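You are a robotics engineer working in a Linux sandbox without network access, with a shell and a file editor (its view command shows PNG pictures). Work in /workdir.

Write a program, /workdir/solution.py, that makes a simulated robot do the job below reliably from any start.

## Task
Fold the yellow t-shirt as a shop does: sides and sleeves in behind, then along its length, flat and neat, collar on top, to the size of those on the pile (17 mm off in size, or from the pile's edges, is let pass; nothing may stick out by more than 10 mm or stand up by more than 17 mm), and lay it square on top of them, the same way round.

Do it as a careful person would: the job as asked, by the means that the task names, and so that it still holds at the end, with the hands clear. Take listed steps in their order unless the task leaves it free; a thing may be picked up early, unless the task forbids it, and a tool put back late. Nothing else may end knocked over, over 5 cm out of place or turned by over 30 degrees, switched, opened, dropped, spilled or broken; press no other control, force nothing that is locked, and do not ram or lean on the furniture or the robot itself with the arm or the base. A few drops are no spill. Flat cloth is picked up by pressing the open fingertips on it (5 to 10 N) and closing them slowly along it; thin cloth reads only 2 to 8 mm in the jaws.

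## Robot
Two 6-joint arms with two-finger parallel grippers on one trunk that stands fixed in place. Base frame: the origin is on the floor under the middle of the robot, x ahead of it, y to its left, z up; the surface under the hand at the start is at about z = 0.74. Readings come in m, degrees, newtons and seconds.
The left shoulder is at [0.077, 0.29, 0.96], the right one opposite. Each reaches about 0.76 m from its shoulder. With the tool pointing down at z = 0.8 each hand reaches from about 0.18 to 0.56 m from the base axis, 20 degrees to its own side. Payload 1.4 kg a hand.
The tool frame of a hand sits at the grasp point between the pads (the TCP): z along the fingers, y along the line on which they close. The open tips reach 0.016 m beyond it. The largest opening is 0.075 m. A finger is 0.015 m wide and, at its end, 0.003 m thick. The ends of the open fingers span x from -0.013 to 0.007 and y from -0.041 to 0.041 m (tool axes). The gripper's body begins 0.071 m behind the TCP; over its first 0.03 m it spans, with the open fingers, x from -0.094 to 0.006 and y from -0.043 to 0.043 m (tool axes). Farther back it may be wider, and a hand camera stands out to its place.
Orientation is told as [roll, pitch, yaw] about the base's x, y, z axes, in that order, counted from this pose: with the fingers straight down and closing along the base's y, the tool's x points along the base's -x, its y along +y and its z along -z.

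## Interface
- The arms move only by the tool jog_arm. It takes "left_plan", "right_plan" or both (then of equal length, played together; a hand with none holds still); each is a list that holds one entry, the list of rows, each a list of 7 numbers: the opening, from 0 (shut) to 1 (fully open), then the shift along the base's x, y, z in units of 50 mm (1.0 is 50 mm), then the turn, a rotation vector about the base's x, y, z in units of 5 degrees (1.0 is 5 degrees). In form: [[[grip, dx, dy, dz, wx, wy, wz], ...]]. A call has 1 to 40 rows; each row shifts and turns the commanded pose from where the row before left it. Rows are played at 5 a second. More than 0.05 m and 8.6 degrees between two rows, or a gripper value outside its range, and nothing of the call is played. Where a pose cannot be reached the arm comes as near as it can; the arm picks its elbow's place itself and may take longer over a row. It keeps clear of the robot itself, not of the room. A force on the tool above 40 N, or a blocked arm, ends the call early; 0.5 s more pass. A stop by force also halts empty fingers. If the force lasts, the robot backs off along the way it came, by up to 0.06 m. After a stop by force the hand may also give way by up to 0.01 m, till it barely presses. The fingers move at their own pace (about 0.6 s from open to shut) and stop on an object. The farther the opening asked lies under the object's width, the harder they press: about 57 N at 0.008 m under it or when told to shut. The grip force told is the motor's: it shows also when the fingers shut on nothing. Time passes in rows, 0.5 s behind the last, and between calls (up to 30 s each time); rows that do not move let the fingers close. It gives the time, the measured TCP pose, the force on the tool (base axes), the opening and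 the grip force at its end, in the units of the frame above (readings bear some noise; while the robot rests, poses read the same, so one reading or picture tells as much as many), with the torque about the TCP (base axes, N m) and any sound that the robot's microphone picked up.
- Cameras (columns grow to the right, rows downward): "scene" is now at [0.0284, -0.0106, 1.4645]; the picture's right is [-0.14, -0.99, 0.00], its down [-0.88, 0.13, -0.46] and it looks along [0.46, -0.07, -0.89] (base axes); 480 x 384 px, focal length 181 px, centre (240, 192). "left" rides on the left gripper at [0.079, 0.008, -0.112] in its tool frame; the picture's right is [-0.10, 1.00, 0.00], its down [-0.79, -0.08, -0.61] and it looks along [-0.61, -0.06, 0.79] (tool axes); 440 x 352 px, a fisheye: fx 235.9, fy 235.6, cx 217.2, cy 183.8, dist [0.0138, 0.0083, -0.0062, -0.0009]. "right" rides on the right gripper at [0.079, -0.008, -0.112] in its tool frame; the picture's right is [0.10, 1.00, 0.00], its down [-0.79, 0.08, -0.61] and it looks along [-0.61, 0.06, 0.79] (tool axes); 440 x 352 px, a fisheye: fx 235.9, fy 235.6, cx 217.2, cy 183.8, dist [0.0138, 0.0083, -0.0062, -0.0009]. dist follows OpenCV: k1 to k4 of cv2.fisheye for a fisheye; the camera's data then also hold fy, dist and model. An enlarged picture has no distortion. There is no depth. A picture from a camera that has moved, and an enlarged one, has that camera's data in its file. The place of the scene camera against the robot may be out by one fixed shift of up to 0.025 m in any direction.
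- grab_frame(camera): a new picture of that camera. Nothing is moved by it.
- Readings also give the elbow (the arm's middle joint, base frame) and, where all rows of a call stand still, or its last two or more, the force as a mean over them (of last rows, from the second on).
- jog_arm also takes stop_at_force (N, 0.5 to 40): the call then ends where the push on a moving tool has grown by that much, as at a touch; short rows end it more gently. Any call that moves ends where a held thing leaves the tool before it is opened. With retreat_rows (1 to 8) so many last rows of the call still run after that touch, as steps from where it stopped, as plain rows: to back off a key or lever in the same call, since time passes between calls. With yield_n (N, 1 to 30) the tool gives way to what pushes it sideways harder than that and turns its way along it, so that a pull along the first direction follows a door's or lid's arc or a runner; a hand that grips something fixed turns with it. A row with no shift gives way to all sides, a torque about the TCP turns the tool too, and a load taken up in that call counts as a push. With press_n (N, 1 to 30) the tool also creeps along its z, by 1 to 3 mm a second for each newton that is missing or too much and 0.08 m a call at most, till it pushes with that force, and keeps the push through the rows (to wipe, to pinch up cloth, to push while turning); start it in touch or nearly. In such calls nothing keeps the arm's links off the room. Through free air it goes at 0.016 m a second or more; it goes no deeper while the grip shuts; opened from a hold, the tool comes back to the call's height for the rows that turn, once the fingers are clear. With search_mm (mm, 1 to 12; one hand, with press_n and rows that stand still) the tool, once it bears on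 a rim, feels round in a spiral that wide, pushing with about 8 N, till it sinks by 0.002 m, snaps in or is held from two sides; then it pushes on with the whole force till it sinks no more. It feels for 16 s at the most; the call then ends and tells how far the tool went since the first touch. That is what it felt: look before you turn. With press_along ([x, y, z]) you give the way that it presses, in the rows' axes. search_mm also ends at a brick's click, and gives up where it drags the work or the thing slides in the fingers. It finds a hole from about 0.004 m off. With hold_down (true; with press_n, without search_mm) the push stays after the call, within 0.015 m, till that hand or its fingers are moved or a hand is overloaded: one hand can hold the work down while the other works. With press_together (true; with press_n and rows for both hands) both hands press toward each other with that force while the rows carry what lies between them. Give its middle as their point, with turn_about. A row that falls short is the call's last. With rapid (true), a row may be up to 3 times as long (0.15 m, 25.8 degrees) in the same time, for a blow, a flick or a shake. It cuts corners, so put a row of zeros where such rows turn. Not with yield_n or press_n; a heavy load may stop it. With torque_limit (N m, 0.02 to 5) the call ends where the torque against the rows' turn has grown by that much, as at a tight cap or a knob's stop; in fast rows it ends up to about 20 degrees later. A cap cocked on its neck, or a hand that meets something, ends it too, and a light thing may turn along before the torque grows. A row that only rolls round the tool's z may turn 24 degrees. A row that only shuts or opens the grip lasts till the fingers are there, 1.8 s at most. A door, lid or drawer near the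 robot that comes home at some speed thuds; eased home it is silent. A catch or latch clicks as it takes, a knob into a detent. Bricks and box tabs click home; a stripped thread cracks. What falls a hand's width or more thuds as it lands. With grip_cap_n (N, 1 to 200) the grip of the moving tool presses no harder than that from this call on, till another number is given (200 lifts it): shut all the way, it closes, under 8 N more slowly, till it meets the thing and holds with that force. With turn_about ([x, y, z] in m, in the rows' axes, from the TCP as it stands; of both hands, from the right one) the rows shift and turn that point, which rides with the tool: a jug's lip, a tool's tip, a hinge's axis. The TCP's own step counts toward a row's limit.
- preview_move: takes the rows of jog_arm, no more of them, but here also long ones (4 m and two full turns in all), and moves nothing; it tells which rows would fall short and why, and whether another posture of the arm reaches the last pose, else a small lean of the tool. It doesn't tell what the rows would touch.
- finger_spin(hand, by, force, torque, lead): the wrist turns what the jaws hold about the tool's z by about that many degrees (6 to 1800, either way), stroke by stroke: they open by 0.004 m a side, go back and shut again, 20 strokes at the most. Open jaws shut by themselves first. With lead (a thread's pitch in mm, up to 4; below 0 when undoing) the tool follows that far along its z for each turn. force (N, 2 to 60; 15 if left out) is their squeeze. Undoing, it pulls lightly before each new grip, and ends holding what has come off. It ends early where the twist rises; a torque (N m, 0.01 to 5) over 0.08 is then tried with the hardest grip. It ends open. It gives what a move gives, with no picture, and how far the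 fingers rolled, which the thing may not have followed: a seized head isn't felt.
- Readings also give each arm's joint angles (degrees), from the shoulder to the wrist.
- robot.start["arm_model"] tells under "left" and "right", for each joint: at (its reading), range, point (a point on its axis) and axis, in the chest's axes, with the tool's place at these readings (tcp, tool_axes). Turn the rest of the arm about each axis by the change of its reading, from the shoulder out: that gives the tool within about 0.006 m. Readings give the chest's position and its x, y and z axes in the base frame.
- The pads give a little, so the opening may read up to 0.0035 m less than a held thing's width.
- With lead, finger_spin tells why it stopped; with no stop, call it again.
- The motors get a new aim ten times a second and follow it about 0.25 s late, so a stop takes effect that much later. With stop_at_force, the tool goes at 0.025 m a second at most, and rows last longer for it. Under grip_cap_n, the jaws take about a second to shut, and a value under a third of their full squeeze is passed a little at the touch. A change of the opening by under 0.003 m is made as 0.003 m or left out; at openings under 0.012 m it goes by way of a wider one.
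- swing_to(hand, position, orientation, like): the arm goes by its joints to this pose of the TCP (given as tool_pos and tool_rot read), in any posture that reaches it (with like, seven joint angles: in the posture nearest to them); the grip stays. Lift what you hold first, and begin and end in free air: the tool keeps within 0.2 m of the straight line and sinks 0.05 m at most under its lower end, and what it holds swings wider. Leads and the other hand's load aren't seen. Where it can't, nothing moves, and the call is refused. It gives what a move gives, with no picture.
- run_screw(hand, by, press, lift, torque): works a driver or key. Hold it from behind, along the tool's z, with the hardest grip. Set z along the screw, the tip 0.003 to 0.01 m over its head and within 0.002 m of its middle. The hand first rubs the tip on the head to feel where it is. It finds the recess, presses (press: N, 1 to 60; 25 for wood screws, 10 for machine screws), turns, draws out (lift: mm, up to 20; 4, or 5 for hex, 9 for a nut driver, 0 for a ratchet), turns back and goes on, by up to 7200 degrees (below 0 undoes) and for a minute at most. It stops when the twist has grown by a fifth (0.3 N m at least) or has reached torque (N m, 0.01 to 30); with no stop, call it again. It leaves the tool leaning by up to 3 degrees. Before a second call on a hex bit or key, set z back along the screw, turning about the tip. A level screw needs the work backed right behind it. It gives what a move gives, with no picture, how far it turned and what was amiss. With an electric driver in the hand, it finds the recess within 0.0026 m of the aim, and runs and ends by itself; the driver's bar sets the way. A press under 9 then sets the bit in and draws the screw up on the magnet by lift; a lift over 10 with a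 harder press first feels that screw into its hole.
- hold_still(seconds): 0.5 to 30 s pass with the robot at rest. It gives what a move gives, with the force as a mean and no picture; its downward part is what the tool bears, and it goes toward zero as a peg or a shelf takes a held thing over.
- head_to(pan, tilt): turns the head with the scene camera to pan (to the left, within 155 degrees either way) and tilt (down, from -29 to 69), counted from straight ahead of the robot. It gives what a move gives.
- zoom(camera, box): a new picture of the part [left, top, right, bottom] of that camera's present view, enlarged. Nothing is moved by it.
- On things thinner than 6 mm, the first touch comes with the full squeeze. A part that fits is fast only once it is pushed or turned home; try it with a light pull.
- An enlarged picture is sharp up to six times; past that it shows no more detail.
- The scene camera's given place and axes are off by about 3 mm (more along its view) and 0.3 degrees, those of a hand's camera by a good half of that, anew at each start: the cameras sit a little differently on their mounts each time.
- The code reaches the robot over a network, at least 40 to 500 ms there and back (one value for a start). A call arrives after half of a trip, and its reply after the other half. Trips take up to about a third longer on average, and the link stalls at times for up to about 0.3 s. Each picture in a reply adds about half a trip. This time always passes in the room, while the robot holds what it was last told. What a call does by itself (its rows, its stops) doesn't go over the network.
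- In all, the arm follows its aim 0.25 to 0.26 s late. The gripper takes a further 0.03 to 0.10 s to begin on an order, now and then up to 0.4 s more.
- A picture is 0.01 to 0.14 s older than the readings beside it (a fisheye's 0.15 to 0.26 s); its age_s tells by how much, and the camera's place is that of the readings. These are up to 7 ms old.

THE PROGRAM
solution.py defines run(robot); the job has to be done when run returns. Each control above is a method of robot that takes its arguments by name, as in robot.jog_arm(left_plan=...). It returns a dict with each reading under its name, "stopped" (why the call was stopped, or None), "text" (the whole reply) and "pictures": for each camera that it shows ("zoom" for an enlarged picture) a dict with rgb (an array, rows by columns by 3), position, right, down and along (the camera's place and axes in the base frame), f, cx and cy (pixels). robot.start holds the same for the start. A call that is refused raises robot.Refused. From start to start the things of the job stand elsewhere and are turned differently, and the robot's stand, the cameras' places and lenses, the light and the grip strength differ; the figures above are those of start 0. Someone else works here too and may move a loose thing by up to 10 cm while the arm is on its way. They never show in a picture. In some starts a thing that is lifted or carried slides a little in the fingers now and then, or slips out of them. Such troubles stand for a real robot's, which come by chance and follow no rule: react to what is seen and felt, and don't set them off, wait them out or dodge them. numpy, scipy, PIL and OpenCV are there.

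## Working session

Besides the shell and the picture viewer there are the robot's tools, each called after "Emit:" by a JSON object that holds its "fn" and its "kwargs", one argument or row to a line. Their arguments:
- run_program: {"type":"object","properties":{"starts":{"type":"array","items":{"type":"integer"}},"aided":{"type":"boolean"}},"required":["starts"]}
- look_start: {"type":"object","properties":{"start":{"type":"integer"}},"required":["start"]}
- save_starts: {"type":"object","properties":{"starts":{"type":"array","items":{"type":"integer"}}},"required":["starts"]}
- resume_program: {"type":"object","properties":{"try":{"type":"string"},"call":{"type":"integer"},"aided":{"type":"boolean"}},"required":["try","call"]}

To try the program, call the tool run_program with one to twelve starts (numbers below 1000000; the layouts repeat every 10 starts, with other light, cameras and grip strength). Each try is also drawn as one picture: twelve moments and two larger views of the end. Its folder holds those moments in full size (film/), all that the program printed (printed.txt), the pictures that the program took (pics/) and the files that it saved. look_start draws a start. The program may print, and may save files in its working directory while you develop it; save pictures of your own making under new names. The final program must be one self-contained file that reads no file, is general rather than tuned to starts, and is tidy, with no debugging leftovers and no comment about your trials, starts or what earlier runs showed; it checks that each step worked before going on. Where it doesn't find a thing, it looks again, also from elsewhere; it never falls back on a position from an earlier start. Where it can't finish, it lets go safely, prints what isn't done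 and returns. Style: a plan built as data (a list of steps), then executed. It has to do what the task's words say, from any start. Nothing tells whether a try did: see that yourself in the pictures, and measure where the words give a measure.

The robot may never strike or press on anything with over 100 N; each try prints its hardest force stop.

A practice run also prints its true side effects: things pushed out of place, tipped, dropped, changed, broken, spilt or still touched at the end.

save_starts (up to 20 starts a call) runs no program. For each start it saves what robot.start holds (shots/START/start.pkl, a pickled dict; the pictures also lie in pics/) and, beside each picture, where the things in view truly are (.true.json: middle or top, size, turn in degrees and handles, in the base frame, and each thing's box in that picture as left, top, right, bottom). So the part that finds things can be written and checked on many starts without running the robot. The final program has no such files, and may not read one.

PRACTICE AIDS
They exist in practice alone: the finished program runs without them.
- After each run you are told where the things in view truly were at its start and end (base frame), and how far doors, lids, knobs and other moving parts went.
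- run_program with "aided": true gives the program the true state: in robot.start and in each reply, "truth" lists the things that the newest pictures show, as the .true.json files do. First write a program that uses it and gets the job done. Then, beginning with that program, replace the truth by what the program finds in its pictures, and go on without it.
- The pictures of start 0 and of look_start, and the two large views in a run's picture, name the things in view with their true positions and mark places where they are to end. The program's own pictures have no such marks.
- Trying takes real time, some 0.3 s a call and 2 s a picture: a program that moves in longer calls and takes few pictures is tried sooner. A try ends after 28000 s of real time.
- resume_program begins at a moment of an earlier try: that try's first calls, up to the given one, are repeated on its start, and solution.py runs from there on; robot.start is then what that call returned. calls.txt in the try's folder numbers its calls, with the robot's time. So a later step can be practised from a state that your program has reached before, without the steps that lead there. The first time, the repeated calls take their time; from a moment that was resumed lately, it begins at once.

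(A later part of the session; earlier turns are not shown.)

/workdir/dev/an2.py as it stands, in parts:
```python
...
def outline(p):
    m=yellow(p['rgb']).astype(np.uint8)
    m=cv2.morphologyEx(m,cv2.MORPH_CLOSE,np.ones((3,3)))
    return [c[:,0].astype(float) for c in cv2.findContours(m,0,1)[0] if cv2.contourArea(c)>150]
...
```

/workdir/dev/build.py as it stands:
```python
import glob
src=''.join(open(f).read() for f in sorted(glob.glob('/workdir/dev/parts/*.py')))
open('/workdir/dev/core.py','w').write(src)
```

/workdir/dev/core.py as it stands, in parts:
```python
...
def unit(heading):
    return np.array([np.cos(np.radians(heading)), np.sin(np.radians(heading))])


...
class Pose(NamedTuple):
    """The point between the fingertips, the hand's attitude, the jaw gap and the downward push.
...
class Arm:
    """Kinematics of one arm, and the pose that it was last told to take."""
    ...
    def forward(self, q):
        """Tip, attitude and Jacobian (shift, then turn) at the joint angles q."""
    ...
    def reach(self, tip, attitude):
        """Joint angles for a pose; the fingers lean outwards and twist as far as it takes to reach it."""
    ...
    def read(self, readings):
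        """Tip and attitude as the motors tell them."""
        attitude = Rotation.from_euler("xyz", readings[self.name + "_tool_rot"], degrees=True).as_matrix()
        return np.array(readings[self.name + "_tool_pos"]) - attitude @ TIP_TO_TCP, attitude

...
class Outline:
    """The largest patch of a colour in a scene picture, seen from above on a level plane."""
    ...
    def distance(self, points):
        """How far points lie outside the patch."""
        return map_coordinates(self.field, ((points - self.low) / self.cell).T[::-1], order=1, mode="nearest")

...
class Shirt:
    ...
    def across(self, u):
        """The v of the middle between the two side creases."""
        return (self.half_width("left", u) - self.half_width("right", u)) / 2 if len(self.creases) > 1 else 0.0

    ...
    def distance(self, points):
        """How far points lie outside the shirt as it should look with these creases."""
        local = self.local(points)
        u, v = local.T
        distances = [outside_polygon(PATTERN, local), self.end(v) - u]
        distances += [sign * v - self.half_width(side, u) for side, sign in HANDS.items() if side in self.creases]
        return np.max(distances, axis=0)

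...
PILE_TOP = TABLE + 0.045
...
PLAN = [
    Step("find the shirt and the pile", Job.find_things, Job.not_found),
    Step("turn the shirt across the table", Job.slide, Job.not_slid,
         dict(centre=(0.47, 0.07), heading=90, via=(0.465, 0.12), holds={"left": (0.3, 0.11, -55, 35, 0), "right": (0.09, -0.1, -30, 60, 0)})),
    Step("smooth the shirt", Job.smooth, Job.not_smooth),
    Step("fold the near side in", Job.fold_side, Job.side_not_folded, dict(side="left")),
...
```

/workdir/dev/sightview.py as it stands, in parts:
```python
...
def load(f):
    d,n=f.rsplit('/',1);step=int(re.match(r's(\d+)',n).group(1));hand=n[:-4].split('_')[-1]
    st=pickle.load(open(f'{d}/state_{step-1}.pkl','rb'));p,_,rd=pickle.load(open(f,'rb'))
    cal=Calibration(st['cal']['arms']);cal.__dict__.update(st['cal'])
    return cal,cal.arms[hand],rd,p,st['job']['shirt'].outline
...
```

View /workdir/dev/m.png

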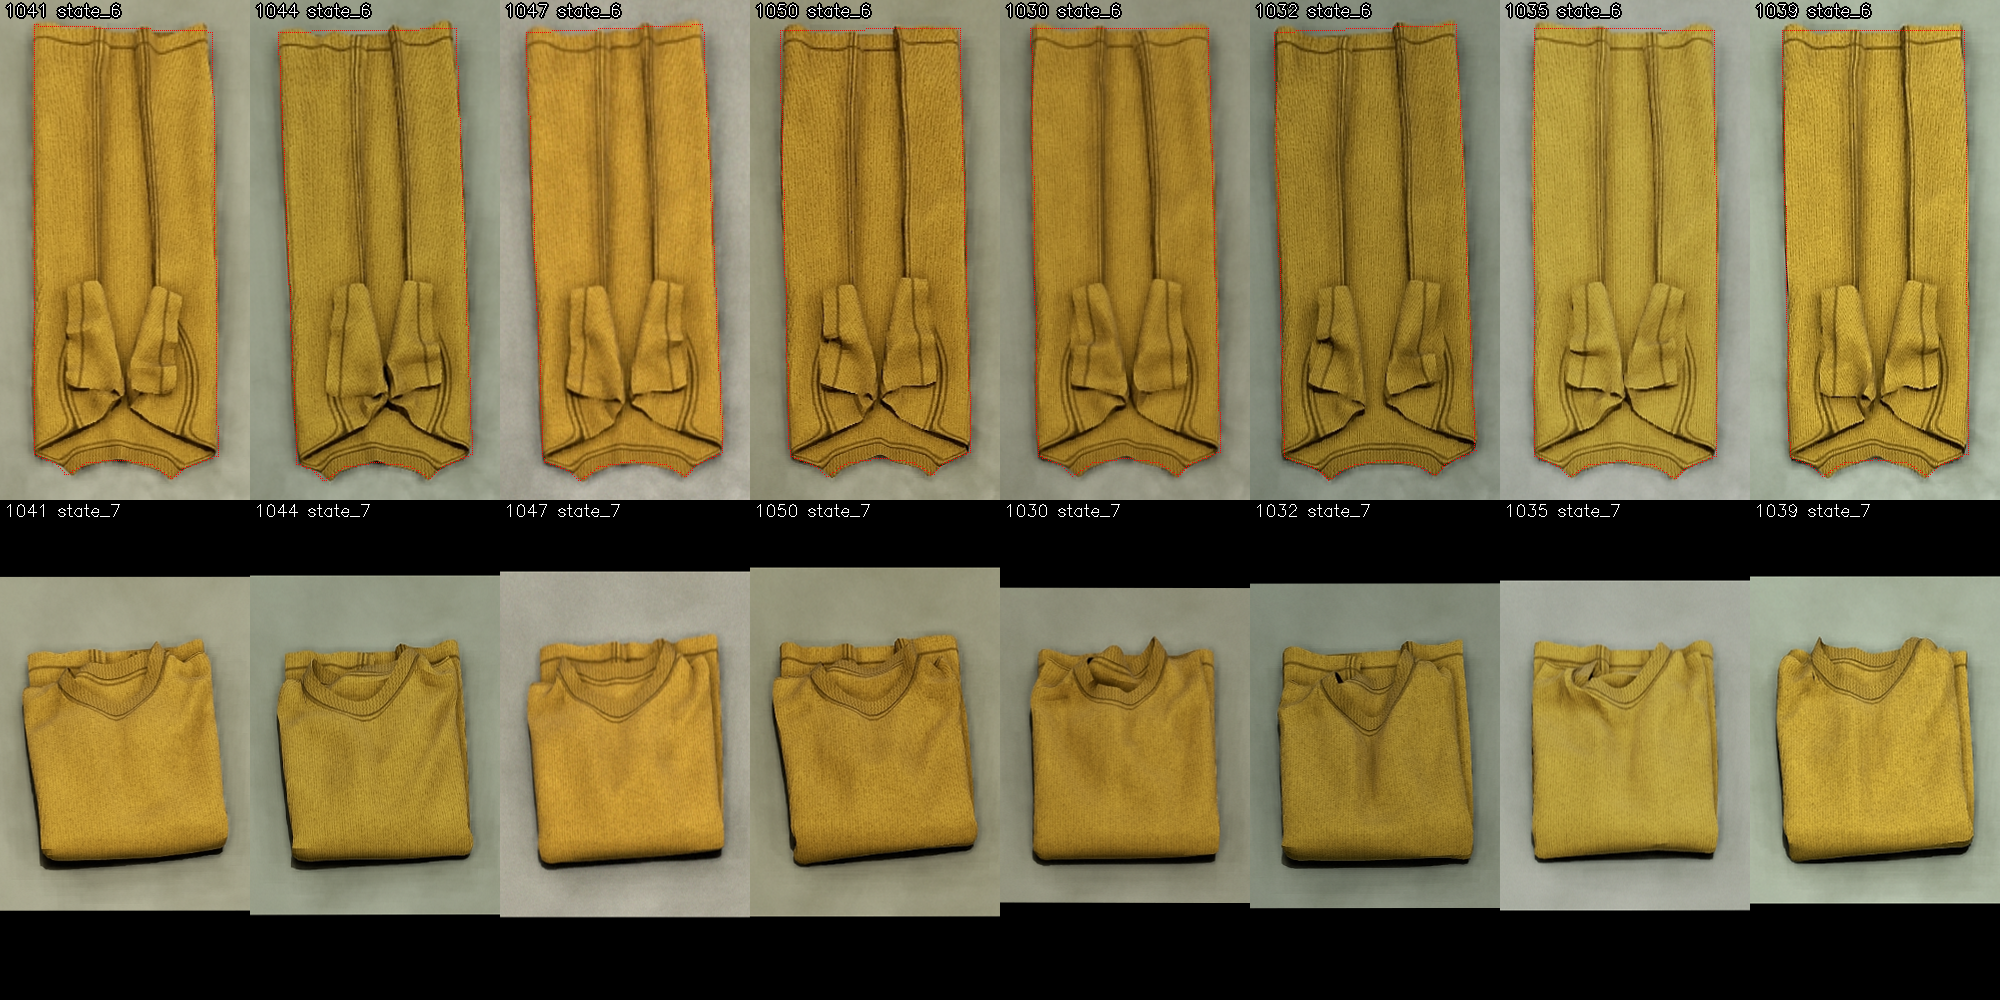

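```bash
cd /workdir; cat dev/dry.py; python - <<'E'
import sys;sys.path.insert(0,'/workdir/dev')
from core import *
import pickle
st=pickle.load(open('shots/0/start.pkl','rb'))
a=Arm('right',st)
def tilt(p):
    q=a.reach(np.array(p[:3]),p.attitude);t,R,_=a.forward(q)
    return np.degrees(np.arcsin(R[2,1])),np.degrees(np.arccos(R[2,2]))
for p in[(462,-518,-102,-10),(532,-333,-65,-10),(561,-545,-92,20),(592,-314,-48,8),(592,-308,-50,13),(540,-352,-66,-5),(522,-110,-50,-6),(600,-545,-92,20),(620,-450,-90,20),(640,-275,-60,20),(560,-450,-90,20),(430,-160,105,-10),(500,-300,90,-10),(560,-300,90,-10),(560,-300,90,2)]:
    print(p,np.round(tilt(Pose(p[0]/1e3,p[1]/1e3,.743,p[2],p[3])),1))
for p in[(597,-83,100,32,-6),(653,-76,120,32,-6),(630,-80,100,32,-6)]:
    print(p,np.round(tilt(Pose(p[0]/1e3,p[1]/1e3,.743,*p[2:])),1))
E
```

```text
# dry run: fake robot, reports reach / clearance margins of every move
import sys;sys.path.insert(0,'/workdir/dev')
import build,core,pickle
from core import *
def box(x,y,z,n=4): return np.array([[a,b,c] for a in np.linspace(*x,n) for b in np.linspace(*y,n) for c in np.linspace(*z,n)])
HANDPTS=np.vstack([box((-.006,.094),(-.043,.043),(.087,.12)),box((-.1,-.065),(-.022,.022),(.108,.148),3),box((.014,.074),(-.03,.03),(.12,.2),3),box((-.007,.013),(-.01,.01),(.0,.08),2)])
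def body_points(arm,q):
    tip,R,_=arm.forward(q);P=HANDPTS@R.T+tip
    a=turn('z',q[0]);b=a@turn('y',q[1]);c=b@turn('y',q[2]);d=c@turn('y',q[3])
    p2=arm.shoulder+.02*a[:,0]+UPPER_ARM*b[:,2];p3=p2+c@FOREARM;p4=p3-WRIST*d[:,2]
    L=np.vstack([np.linspace(arm.shoulder,p2,6),np.linspace(p2,p3,7),np.linspace(p3,p4,3)])
    return P,L
def margins(arms,qs,pile=None):
    from scipy.spatial.distance import cdist
    B={h:body_points(arms[h],qs[h]) for h in qs};m={}
    for h,(P,L) in B.items():
        q=np.degrees(qs[h])
        m[h[0]+'plate']=min(np.maximum(P[:,0]-.17,P[:,2]-.85).min(),np.maximum(L[-1,0]-.21,L[-1,2]-.89))*1000
        if pile is not None:
            l=np.abs((P[:-8,:2]-pile.middle)@np.array([unit(pile.axis),unit(pile.axis+90)]).T)-[.125,.105]
            m[h[0]+'pile']=np.maximum(l.max(1),P[:-8,2]-PT[0]).min()*1000
        m[h[0]+'table']=(P[:-8,2].min()-.74)*1000
        m[h[0]+'J6']=118-abs(q[5]);m[h[0]+'J5']=90-abs(q[4]);m[h[0]+'J4']=min(178+q[3],5-q[3])
    (P,L),(Q,M)=B['left'],B['right']
    m['hands']=min(cdist(P,Q).min(),cdist(P,M).min()-.04,cdist(L,Q).min()-.04,cdist(L,M).min()-.115)*1000
    return m
PT=[.791]
class FakeOutline:
    level=.746
    def inset(s,p,*a): return p
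class Fake:
    class Refused(Exception): pass
    def __init__(s,start): s.start=start;s.t=0
    def jog_arm(s,**k):
        n=len([v for kk,v in k.items() if 'plan' in kk][0][0]);s.t+=n*.2+.7
        A=s.job.body.arms;r={'stopped':None,'text':''}
        for h,a in A.items():
            tip,R,_=a.forward(a.q);r[h+'_tool_pos']=tip+R@TIP_TO_TCP;r[h+'_tool_rot']=Rotation.from_matrix(R).as_euler('xyz',degrees=True);r[h+'_opening']=.003;r[h+'_grasp_force']=50
        return r
    def head_to(s,**k): pass
    def grab_frame(s,camera): return {'pictures':{camera:None}}
def make(start):
    st=pickle.load(open(f'/workdir/shots/{start}/start.pkl','rb'))
    import json,glob
    T={t['name']:t for t in json.load(open(glob.glob(f'/workdir/shots/{start+10*(start==4)}/pics/*scene*.true.json')[0]))['things']}
    f=Fake(st);job=Job(f);f.job=job
    y=T['yellow t-shirt'];C=np.array(y['own_corners'])[:,:2];o=(C[0]+C[1])/2;u=np.array(y['neck'][:2])-o;u/=np.linalg.norm(u)
    job.shirt=Shirt(o+u*MIDDLE,heading_of(u))
    g=T['folded green t-shirt'];h=g['yaw']+90
    job.pile=Shirt(np.array(g['centre'][:2])-unit(h)*(COLLAR-.1145-MIDDLE),h,{'left':(.0945,.0945),'right':(.0945,.0945),'end':(.223,.223)})
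    job.body.calibration.sight=lambda *a:True
    job.shirt.outline=FakeOutline()
    def look(*a):
        job.body.park();job.shirt=job.hoped or job.shirt;job.hoped=None;return job.shirt
    job.look_at_shirt=look
    job.body.close_up=lambda *a:(None,job.shirt.outline);Shirt.followed=lambda s,*a:s
    job.body.tip=lambda h:np.array(job.body.pose(h)[:3])
    def lookp():
        p=job.body.pose('right');l=sys._getframe(1).f_locals
        if 'fingers' in l:
            m=l['pile'].middle+l['side']*l['length']*unit(l['pile'].axis+l['twist']/2+90);job.pile=replace(job.pile,centre=job.pile.centre+m-job.pile.middle)
            if job.verbose: print('   pile',m.round(3),round(job.pile.axis),'lever',round(l['lever'],3))
        job.body.park();return job.pile
    job.look_at_pile=lookp
    job.pile.outline=FakeOutline()
    def after(st):
        if st.action is Job.fold_length:
            job.shirt.centre=job.at-[.402-MIDDLE,0];print('   fold end',job.at.round(3)) if job.verbose else 0
        if st.action is Job.push_pile:
            pass
        if st.action is Job.lay_on_pile: PT[0]=.826
        if st.action is Job.smooth: PT[0]=.791
    def let_go(a,old=job.let_go):
        job.at=np.mean([job.body.pose(h).xy for h in HANDS],0);old(a)
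    job.let_go=let_go
    job.fake_after=after
    rec={h:[] for h in HANDS}
    for h,a in job.body.arms.items():
        def row(p,a=a,h=h,old=a.row):
            r=old(p);rec[h].append((a.q.copy(),np.degrees(Rotation.from_matrix(a.forward(a.q)[1]@p.attitude.T).magnitude())));return r
        a.row=row
    old=job.body.move;job.worst={}
    def move(w,*a,**k):
        for h in rec: rec[h].clear()
        old(w,*a,**k);A=job.body.arms;M={}
        for i in range(max(map(len,rec.values()))):
            m=margins(A,{h:rec[h][i][0] if rec[h] else A[h].q for h in rec},None if sys._getframe(1).f_code.co_name=='push_pile' and i>7 else job.pile)
            for h in rec: m[h[0]+'lean']=-rec[h][i][1] if rec[h] else 0
            for kk,v in m.items():
                if v<M.get(kk,(1e9,))[0]: M[kk]=(v,i)
        for kk,v in M.items(): job.worst[kk]=min(job.worst.get(kk,1e9),v[0])
        if job.verbose: print(f'     {sys._getframe(1).f_code.co_name:12s} n={i+1:3d}',' '.join(f'{kk}={v[0]:.0f}@{v[1]}' for kk,v in M.items() if v[0]<(-.5 if 'lean' in kk else 12 if 'J' in kk else 35)))
    job.body.move=move
    return job,f
if __name__=='__main__':
    for a in sys.argv[2:]: exec(a)
    starts=eval(sys.argv[1]);W={}
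    for start in starts:
        job,f=make(start);job.verbose=len(starts)==1
        job.body.park()
        for i,st in enumerate(PLAN[1:]):
            if job.verbose: print(st.what,f'{f.t:.0f}')
            job.worst={}
            if st.action is Job.smooth: job.shirt.outline.points=np.array([job.shirt.at(u,v) for u,v in[(0,.12),(.4,.12),(0,-.12),(.38,-.12)]])
            st.action(job,**st.settings)
            if st.action is Job.push_pile: st.action(job,**st.settings);assert not st.fault(job,**st.settings)
            if hasattr(job,'fake_after'): job.fake_after(st)
            for k,v in job.worst.items():
                if v<W.setdefault(st.what,{}).get(k,(1e9,))[0]: W[st.what][k]=(v,start)
    for w,M in W.items(): print(w,':',' '.join(f'{kk}={v[0]:.0f}#{v[1]}' for kk,v in M.items() if v[0]<(-.5 if 'lean' in kk else 12 if 'J' in kk else 35)))
    print('time',f.t)
(462, -518, -102, -10) [-0. 10.]
(532, -333, -65, -10) [ 0. 10.]
(561, -545, -92, 20) [ 3.1 21.6]
(592, -314, -48, 8) [ 2.1 10.3]
(592, -308, -50, 13) [ 0. 13.]
(540, -352, -66, -5) [-0.  5.]
(522, -110, -50, -6) [0.1 6. ]
(600, -545, -92, 20) [10.6 26.5]
(620, -450, -90, 20) [ 9.5 24.4]
(640, -275, -60, 20) [ 6.9 24.6]
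(560, -450, -90, 20) [-0. 20.]
(430, -160, 105, -10) [-0. 10.]
(500, -300, 90, -10) [ 0. 10.]
(560, -300, 90, -10) [ 0. 10.]
(560, -300, 90, 2) [0. 2.]
(597, -83, 100, 32, -6) [-9.1 33.8]
(653, -76, 120, 32, -6) [-31.1  40.5]
(630, -80, 100, 32, -6) [-16.6  37.6]
```

```bash
cd /workdir; cat > dev/slides.py <<'E'
import sys,glob,pickle;sys.path.insert(0,'/workdir/dev')
from core import *
np.set_printoptions(precision=1,suppress=True,linewidth=200)
R={}
for d in sorted(sum((glob.glob(a) for a in sys.argv[1:]),[])):
    o=d[-4:]
    for i in(0,1,2,4,6,8):
        try: st=pickle.load(open(f'{d}/state_{i}.pkl','rb'))
        except Exception: continue
        s=st['job']['shirt'];org=st['cal']['state'][:2]
        if i in(1,4,6,8):
            k=PLAN[i].settings;e=np.r_[(s.middle-org-k['centre'])*1000,s.axis-k['heading']];R.setdefault(i,[]).append(e)
        if i in(0,1,2):
            D=s.distance(s.outline.points)*1000;o+=f' | {i}: {np.abs(D).mean():.1f} med {np.median(D):.1f} dev {np.abs(D-np.median(D)).mean():.1f} p3 {np.percentile(D,3):.1f}'
    print(o,' org',org*1000)
for i,r in R.items(): r=np.array(r);print(i,r.mean(0),r.std(0),r.min(0),r.max(0))
E
python dev/slides.py 'runs/032*' 'runs/034*'; grep -h -A8 '^## 1 ' runs/03[24]*/log.txt | grep shirt\ [mc] | awk '{print $(NF-4),$(NF-3),$(NF-2),$(NF-1),$NF}' | tr '\n' ';'
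```

```text
1030 | 0: 0.7 med -0.2 dev 0.7 p3 -1.2 | 1: 2.6 med -1.0 dev 2.3 p3 -7.1 | 2: 2.6 med -1.0 dev 2.3 p3 -7.1  org [  7.6 -11.1]
1031 | 0: 0.7 med -0.0 dev 0.7 p3 -1.7 | 1: 4.1 med -2.8 dev 3.5 p3 -10.1 | 2: 2.9 med -1.2 dev 2.7 p3 -9.5  org [  1.3 -17.4]
1032 | 0: 0.8 med -0.1 dev 0.8 p3 -1.8 | 1: 4.6 med -4.0 dev 3.3 p3 -10.2 | 2: 2.6 med -1.4 dev 2.3 p3 -8.3  org [-7.8  4.5]
1033 | 0: 0.8 med -0.2 dev 0.8 p3 -2.1 | 1: 9.5 med -4.5 dev 8.8 p3 -26.0 | 2: 1.6 med -0.8 dev 1.4 p3 -4.8  org [16.5  3.3]
1034 | 0: 0.7 med -0.2 dev 0.7 p3 -1.2 | 1: 3.0 med -2.3 dev 2.5 p3 -6.3 | 2: 3.0 med -2.3 dev 2.5 p3 -6.3  org [ 14.1 -15.8]
1035 | 0: 0.6 med -0.1 dev 0.6 p3 -1.6 | 1: 15.5 med -4.5 dev 14.5 p3 -54.1 | 2: 1.5 med -0.8 dev 1.3 p3 -5.0  org [4.4 1.3]
1036 | 0: 0.7 med -0.1 dev 0.7 p3 -1.2 | 1: 2.3 med -1.3 dev 2.0 p3 -6.2 | 2: 2.3 med -1.3 dev 2.0 p3 -6.2  org [  9.6 -13.9]
1037 | 0: 0.7 med -0.1 dev 0.6 p3 -1.5 | 1: 4.9 med -2.7 dev 4.4 p3 -14.7 | 2: 1.5 med -0.8 dev 1.3 p3 -5.3  org [-21.6  -5.9]
1038 | 0: 0.7 med -0.1 dev 0.7 p3 -1.8 | 1: 2.7 med -2.1 dev 2.1 p3 -7.4 | 2: 2.7 med -2.1 dev 2.1 p3 -7.4  org [3.8 3.8]
1039 | 0: 0.7 med -0.1 dev 0.7 p3 -1.3 | 1: 2.3 med -1.1 dev 2.1 p3 -5.9 | 2: 2.3 med -1.1 dev 2.1 p3 -5.9  org [-7.4 -1.4]
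1040 | 0: 0.7 med -0.2 dev 0.7 p3 -2.1 | 1: 2.5 med -1.3 dev 2.1 p3 -7.6 | 2: 2.5 med -1.3 dev 2.1 p3 -7.6  org [-1.9 14.8]
1041 | 0: 0.6 med -0.1 dev 0.6 p3 -1.1 | 1: 2.1 med -1.5 dev 1.8 p3 -5.9 | 2: 2.1 med -1.5 dev 1.8 p3 -5.9  org [10.3 -0.9]
1042 | 0: 0.7 med 0.1 dev 0.7 p3 -1.7 | 1: 6.2 med -3.8 dev 5.4 p3 -17.7 | 2: 1.5 med -0.8 dev 1.3 p3 -4.8  org [-3.8  0.1]
1043 | 0: 0.8 med -0.3 dev 0.8 p3 -1.4 | 1: 1.7 med -0.5 dev 1.6 p3 -7.3 | 2: 1.7 med -0.5 dev 1.6 p3 -7.3  org [ 15.  -14.9]
1044 | 0: 0.7 med -0.1 dev 0.7 p3 -1.4 | 1: 1.7 med -0.7 dev 1.5 p3 -5.1 | 2: 1.7 med -0.7 dev 1.5 p3 -5.1  org [15.3 -4.4]
1045 | 0: 0.7 med -0.1 dev 0.7 p3 -1.3 | 1: 11.5 med -1.4 dev 11.2 p3 -37.5 | 2: 3.0 med -2.6 dev 2.3 p3 -8.3  org [3.8 6.4]
1046 | 0: 0.6 med -0.0 dev 0.6 p3 -1.1 | 1: 2.2 med -1.3 dev 1.9 p3 -5.8 | 2: 2.2 med -1.3 dev 1.9 p3 -5.8  org [ 13.9 -12.2]
1047 | 0: 0.8 med -0.1 dev 0.8 p3 -1.4 | 1: 1.2 med -0.4 dev 1.1 p3 -3.9 | 2: 1.2 med -0.4 dev 1.1 p3 -3.9  org [-1.1  9.9]
1048 | 0: 0.8 med -0.1 dev 0.8 p3 -1.3 | 1: 9.1 med -6.7 dev 7.7 p3 -24.6 | 2: 1.8 med -1.3 dev 1.6 p3 -5.1  org [-13.3  -4.2]
1049 | 0: 0.9 med -0.2 dev 0.9 p3 -1.7 | 1: 1.4 med -0.5 dev 1.4 p3 -4.1 | 2: 1.4 med -0.5 dev 1.4 p3 -4.1  org [15.3 -0.3]
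1050 | 0: 0.7 med 0.1 dev 0.7 p3 -1.5 | 1: 1.3 med -0.5 dev 1.2 p3 -4.4 | 2: 1.3 med -0.5 dev 1.2 p3 -4.4  org [-14.5  -0.2]
1051 | 0: 0.7 med -0.2 dev 0.6 p3 -1.2 | 1: 2.2 med -1.7 dev 1.7 p3 -6.6 | 2: 2.2 med -1.7 dev 1.7 p3 -6.6  org [14.6  3.2]
1 [-0.   4.2  1. ] [11.5  7.   2.1] [-16.2 -10.7  -3.3] [18.7 16.   4.5]
4 [14.1  0.8  1.2] [4.1 3.8 1.1] [ 6.7 -6.7 -0.8] [23.5  7.3  3.2]
6 [5.9 5.4 1.5] [3.1 2.4 0.7] [0.  0.5 0.2] [10.9 10.2  2.7]
8 [-3.3  0.8  0.1] [2.9 2.6 2.4] [-8.6 -3.4 -3.8] [4.  5.6 4.2]
W=333 L=452 res=2.6 out=8.7 in=-10.9;W=333 L=452 res=4.1 out=4.7 in=-12.5;W=333 L=452 res=4.6 out=4.3 in=-13.1;W=333 L=452 res=9.5 out=26.1 in=-31.4;W=333 L=452 res=3.0 out=7.0 in=-9.2;W=333 L=452 res=15.5 out=40.8 in=-59.4;W=333 L=452 res=2.3 out=5.2 in=-7.5;W=333 L=452 res=4.9 out=16.6 in=-19.4;W=333 L=452 res=2.7 out=1.6 in=-8.0;W=333 L=452 res=2.3 out=7.0 in=-6.7;res=2.5 out=5.0 in=-8.3 top 0.748;res=2.1 out=2.5 in=-8.1 top 0.754;res=6.2 out=19.5 in=-22.5 top 0.764;res=1.7 out=3.1 in=-8.1 top 0.747;res=1.7 out=4.0 in=-6.3 top 0.748;res=11.5 out=34.6 in=-43.4 top 0.764;res=2.2 out=4.7 in=-7.6 top 0.748;res=1.2 out=2.7 in=-4.6 top 0.749;res=9.1 out=17.4 in=-26.5 top 0.768;res=1.4 out=5.5 in=-5.3 top 0.748;res=1.3 out=3.1 in=-5.0 top 0.748;res=2.2 out=3.9 in=-7.8 top 0.749;
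```

```bash
cd /workdir; cat > dev/front.py <<'E'
import sys,glob,pickle;sys.path.insert(0,'/workdir/dev')
from core import *
np.set_printoptions(precision=1,suppress=True,linewidth=200)
def front(O,heading):
    axes=np.array([unit(heading),unit(heading+90)]);along,across=(O.points@axes.T).T
    back=along.max()-along;mid=np.percentile(across[(back>.035)&(back<.1)],[5,95]).mean()
    return np.array([np.percentile(along[(back<.05)&(abs(across-mid)<.07)],70),mid])
for d in sorted(glob.glob('runs/034*')):
    if not glob.glob(d+'/state_10.pkl'): continue
    J=pickle.load(open(d+'/state_10.pkl','rb'));P=J['job']['pile'];org=J['cal']['state'][:2]
    A=np.array([unit(P.axis),unit(P.axis+90)]);fp=front(P.outline,P.axis)
    (cx,cy),(w,h),a=cv2.minAreaRect((P.outline.points*1000).astype('f4'))
    f0=sorted(glob.glob(d+'/s10_*zoom.pkl'));T0={t['name'].split()[-2]:t for t in pickle.load(open(f0[0],'rb'))[1]};g=np.array(T0['green']['centre'][:2])
    o=f"{d[-4:]} rect={min(w,h):.0f}x{max(w,h):.0f} rectmid-true={A@(np.array([cx,cy])/1e3-org-g)*1e3} model-true={A@(P.middle-org-g)*1e3} dh={P.axis-T0['green']['yaw']-90:.1f} front-model={(fp-A@P.middle)*1e3}"
    for f in sorted(glob.glob(d+'/s10l*zoom.pkl'))+[f0[-1]]:
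        p,t,r=pickle.load(open(f,'rb'));T={x['name'].split()[-2]:x for x in t}
        O=Outline(p,deep_yellow,P.middle-.22,P.middle+.22,PILE_TOP+.015,.001)
        C=(np.array(T['yellow']['corners'])[:,:2]-g)@A.T;C=C[np.argsort(C[:,0])]
        o+=f" | seen {(front(O,P.axis)-fp)*1e3} true {C[2:].mean(0)*1e3} near {C[:2].mean(0)*1e3}"
    print(o)
E
python dev/front.py
```

```text
Traceback (most recent call last):
  File "/workdir/dev/front.py", line 13, in <module>
    f0=sorted(glob.glob(d+'/s10_*zoom.pkl'));T0={t['name'].split()[-2]:t for t in pickle.load(open(f0[0],'rb'))[1]};g=np.array(T0['green']['centre'][:2])
                                                                                                                               ~~^^^^^^^^^
KeyError: 'green'
```

```bash
cd /workdir; python - <<'E'
s=open('dev/front.py').read()
s=s.replace("f0=sorted(glob.glob(d+'/s10_*zoom.pkl'));T0={t['name'].split()[-2]:t for t in pickle.load(open(f0[0],'rb'))[1]}","f0=sorted(glob.glob(d+'/s10_*zoom.pkl'),key=lambda f:int(f.split('_')[-2]));T0={t['name'].split()[-2]:t for f in f0[:2] for t in pickle.load(open(f,'rb'))[1]}")
open('dev/front.py','w').write(s)
E
ls runs/034_start1040/s10_*zoom.pkl; python dev/front.py; python -c "
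import pickle
print([t['name'] for t in pickle.load(open('runs/034_start1040/s10_096_zoom.pkl','rb'))[1]])"
```

```text
runs/034_start1040/s10_096_zoom.pkl
runs/034_start1040/s10_098_zoom.pkl
runs/034_start1040/s10_124_zoom.pkl
['yellow t-shirt']Traceback (most recent call last):
  File "/workdir/dev/front.py", line 13, in <module>
    f0=sorted(glob.glob(d+'/s10_*zoom.pkl'),key=lambda f:int(f.split('_')[-2]));T0={t['name'].split()[-2]:t for f in f0[:2] for t in pickle.load(open(f,'rb'))[1]};g=np.array(T0['green']['centre'][:2])
                                                                                                                                                                              ~~^^^^^^^^^
KeyError: 'green'
```

```bash
cd /workdir; python - <<'E'
s=open('dev/front.py').read()
s=s.replace("for f in f0[:2] for t in pickle.load(open(f,'rb'))[1]}","for f in f0[::-1] for t in pickle.load(open(f,'rb'))[1]}")
open('dev/front.py','w').write(s)
E
python dev/front.py;  python -c "
import pickle,glob
for f in sorted(glob.glob('runs/034_start1040/s1[01]*zoom.pkl')): print(f[-20:],[(t['name'][7:12],t['centre']) for t in pickle.load(open(f,'rb'))[1]])"
```

```text
040/s10_096_zoom.pkl [('t-shi', [0.649, -0.002, 0.753])]
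040/s10_098_zoom.pkl [('t-shi', [0.649, -0.002, 0.753])]
040/s10_124_zoom.pkl [('t-shi', [0.377, -0.066, 0.802])]
40/s10f_105_zoom.pkl [('t-shi', [0.534, -0.039, 0.789]), ('green', [0.379, -0.063, 0.78]), ('blue ', [0.39, -0.052, 0.759]), ('oard', [0.383, -0.057, 0.744])]
40/s10f_108_zoom.pkl [('t-shi', [0.497, -0.046, 0.795]), ('green', [0.379, -0.063, 0.78]), ('blue ', [0.39, -0.052, 0.759]), ('oard', [0.383, -0.057, 0.744])]
40/s10f_111_zoom.pkl [('t-shi', [0.454, -0.052, 0.807]), ('green', [0.379, -0.063, 0.78]), ('blue ', [0.39, -0.052, 0.759]), ('oard', [0.383, -0.057, 0.744])]
40/s10f_114_zoom.pkl [('t-shi', [0.403, -0.062, 0.81]), ('green', [0.379, -0.063, 0.78]), ('blue ', [0.39, -0.052, 0.759]), ('oard', [0.383, -0.057, 0.744])]
40/s10f_117_zoom.pkl [('t-shi', [0.378, -0.066, 0.804]), ('green', [0.379, -0.063, 0.78]), ('blue ', [0.39, -0.052, 0.759]), ('oard', [0.383, -0.057, 0.744])]
40/s10l_120_zoom.pkl [('t-shi', [0.378, -0.066, 0.804]), ('green', [0.379, -0.063, 0.78]), ('blue ', [0.39, -0.052, 0.759]), ('oard', [0.383, -0.057, 0.744])]
040/s11_130_zoom.pkl [('t-shi', [0.377, -0.066, 0.802])]
040/s11_135_zoom.pkl [('t-shi', [0.419, -0.255, 0.802]), ('green', [0.421, -0.251, 0.78]), ('blue ', [0.43, -0.241, 0.759]), ('oard', [0.424, -0.245, 0.744])]
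040/s11_137_zoom.pkl [('t-shi', [0.419, -0.255, 0.802]), ('green', [0.421, -0.251, 0.78]), ('blue ', [0.43, -0.241, 0.759]), ('oard', [0.424, -0.245, 0.744])]
040/s11_142_zoom.pkl [('t-shi', [0.474, -0.428, 0.802]), ('green', [0.475, -0.424, 0.78]), ('blue ', [0.485, -0.413, 0.759]), ('oard', [0.479, -0.418, 0.744])]Traceback (most recent call last):
  File "/workdir/dev/front.py", line 13, in <module>
    f0=sorted(glob.glob(d+'/s10_*zoom.pkl'),key=lambda f:int(f.split('_')[-2]));T0={t['name'].split()[-2]:t for f in f0[::-1] for t in pickle.load(open(f,'rb'))[1]};g=np.array(T0['green']['centre'][:2])
                                                                                                                                                                                ~~^^^^^^^^^
KeyError: 'green'
```

```bash
cd /workdir; ls dev dev/parts; wc -l dev/parts/*.py; cat solution.py
```

```text
dev:
__pycache__
an1.py
an2.py
an3.py
an4.py
arm0.py
arm1.py
build.py
col.py
core.py
crease2.py
creases.py
devrun.py
dry.py
fitview.py
front.py
kin.py
lib0.py
lib1.py
lib2.py
m.png
m1.png
m2.png
mont.py
old_lay_fold_edge.txt
om.py
ortho.py
parts
parts_027
refit.py
sightview.py
slides.py
ticket
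track.py
vis0.py

dev/parts:
a_head.py
b_arm.py
c_see.py
d_cal.py
e_body.py
f_job.py
   42 dev/parts/a_head.py
  167 dev/parts/b_arm.py
  217 dev/parts/c_see.py
   89 dev/parts/d_cal.py
  113 dev/parts/e_body.py
  398 dev/parts/f_job.py
 1026 total
import sys; sys.path.insert(0,'/workdir/dev')
from devrun import *
def run(robot):
    job,px=begin(robot);n=number()
    K.update([dict(),dict(phi=15,phi_end=25,end_u=.398),dict(phi=0,phi_end=15,end_u=.398,end_side=.026,end_z=.02)][n%3])
    if n%2: K.update(side_extra=.016,taper=.022)
    if not steps(job,px,0,7,go_on=True): return
    closeups(job,px)
    if not steps(job,px,7,10,go_on=True): return
    if n%4==0: filmed(job,px,'carry',[8,13,18,23],box=[140,80,380,272],hands=['left'])
    if not steps(job,px,10,11,go_on=True): return
    px.tag='s10z';p=job.pile
    job.body.move({h:[Pose(*p.middle+.13*s*unit(p.axis+90),.86,p.axis-90*s,20,gap=.07)]*3 for h,s in HANDS.items()})
    for h in HANDS: px.grab_frame(camera=h)
    steps(job,px,11,12,go_on=True)
```

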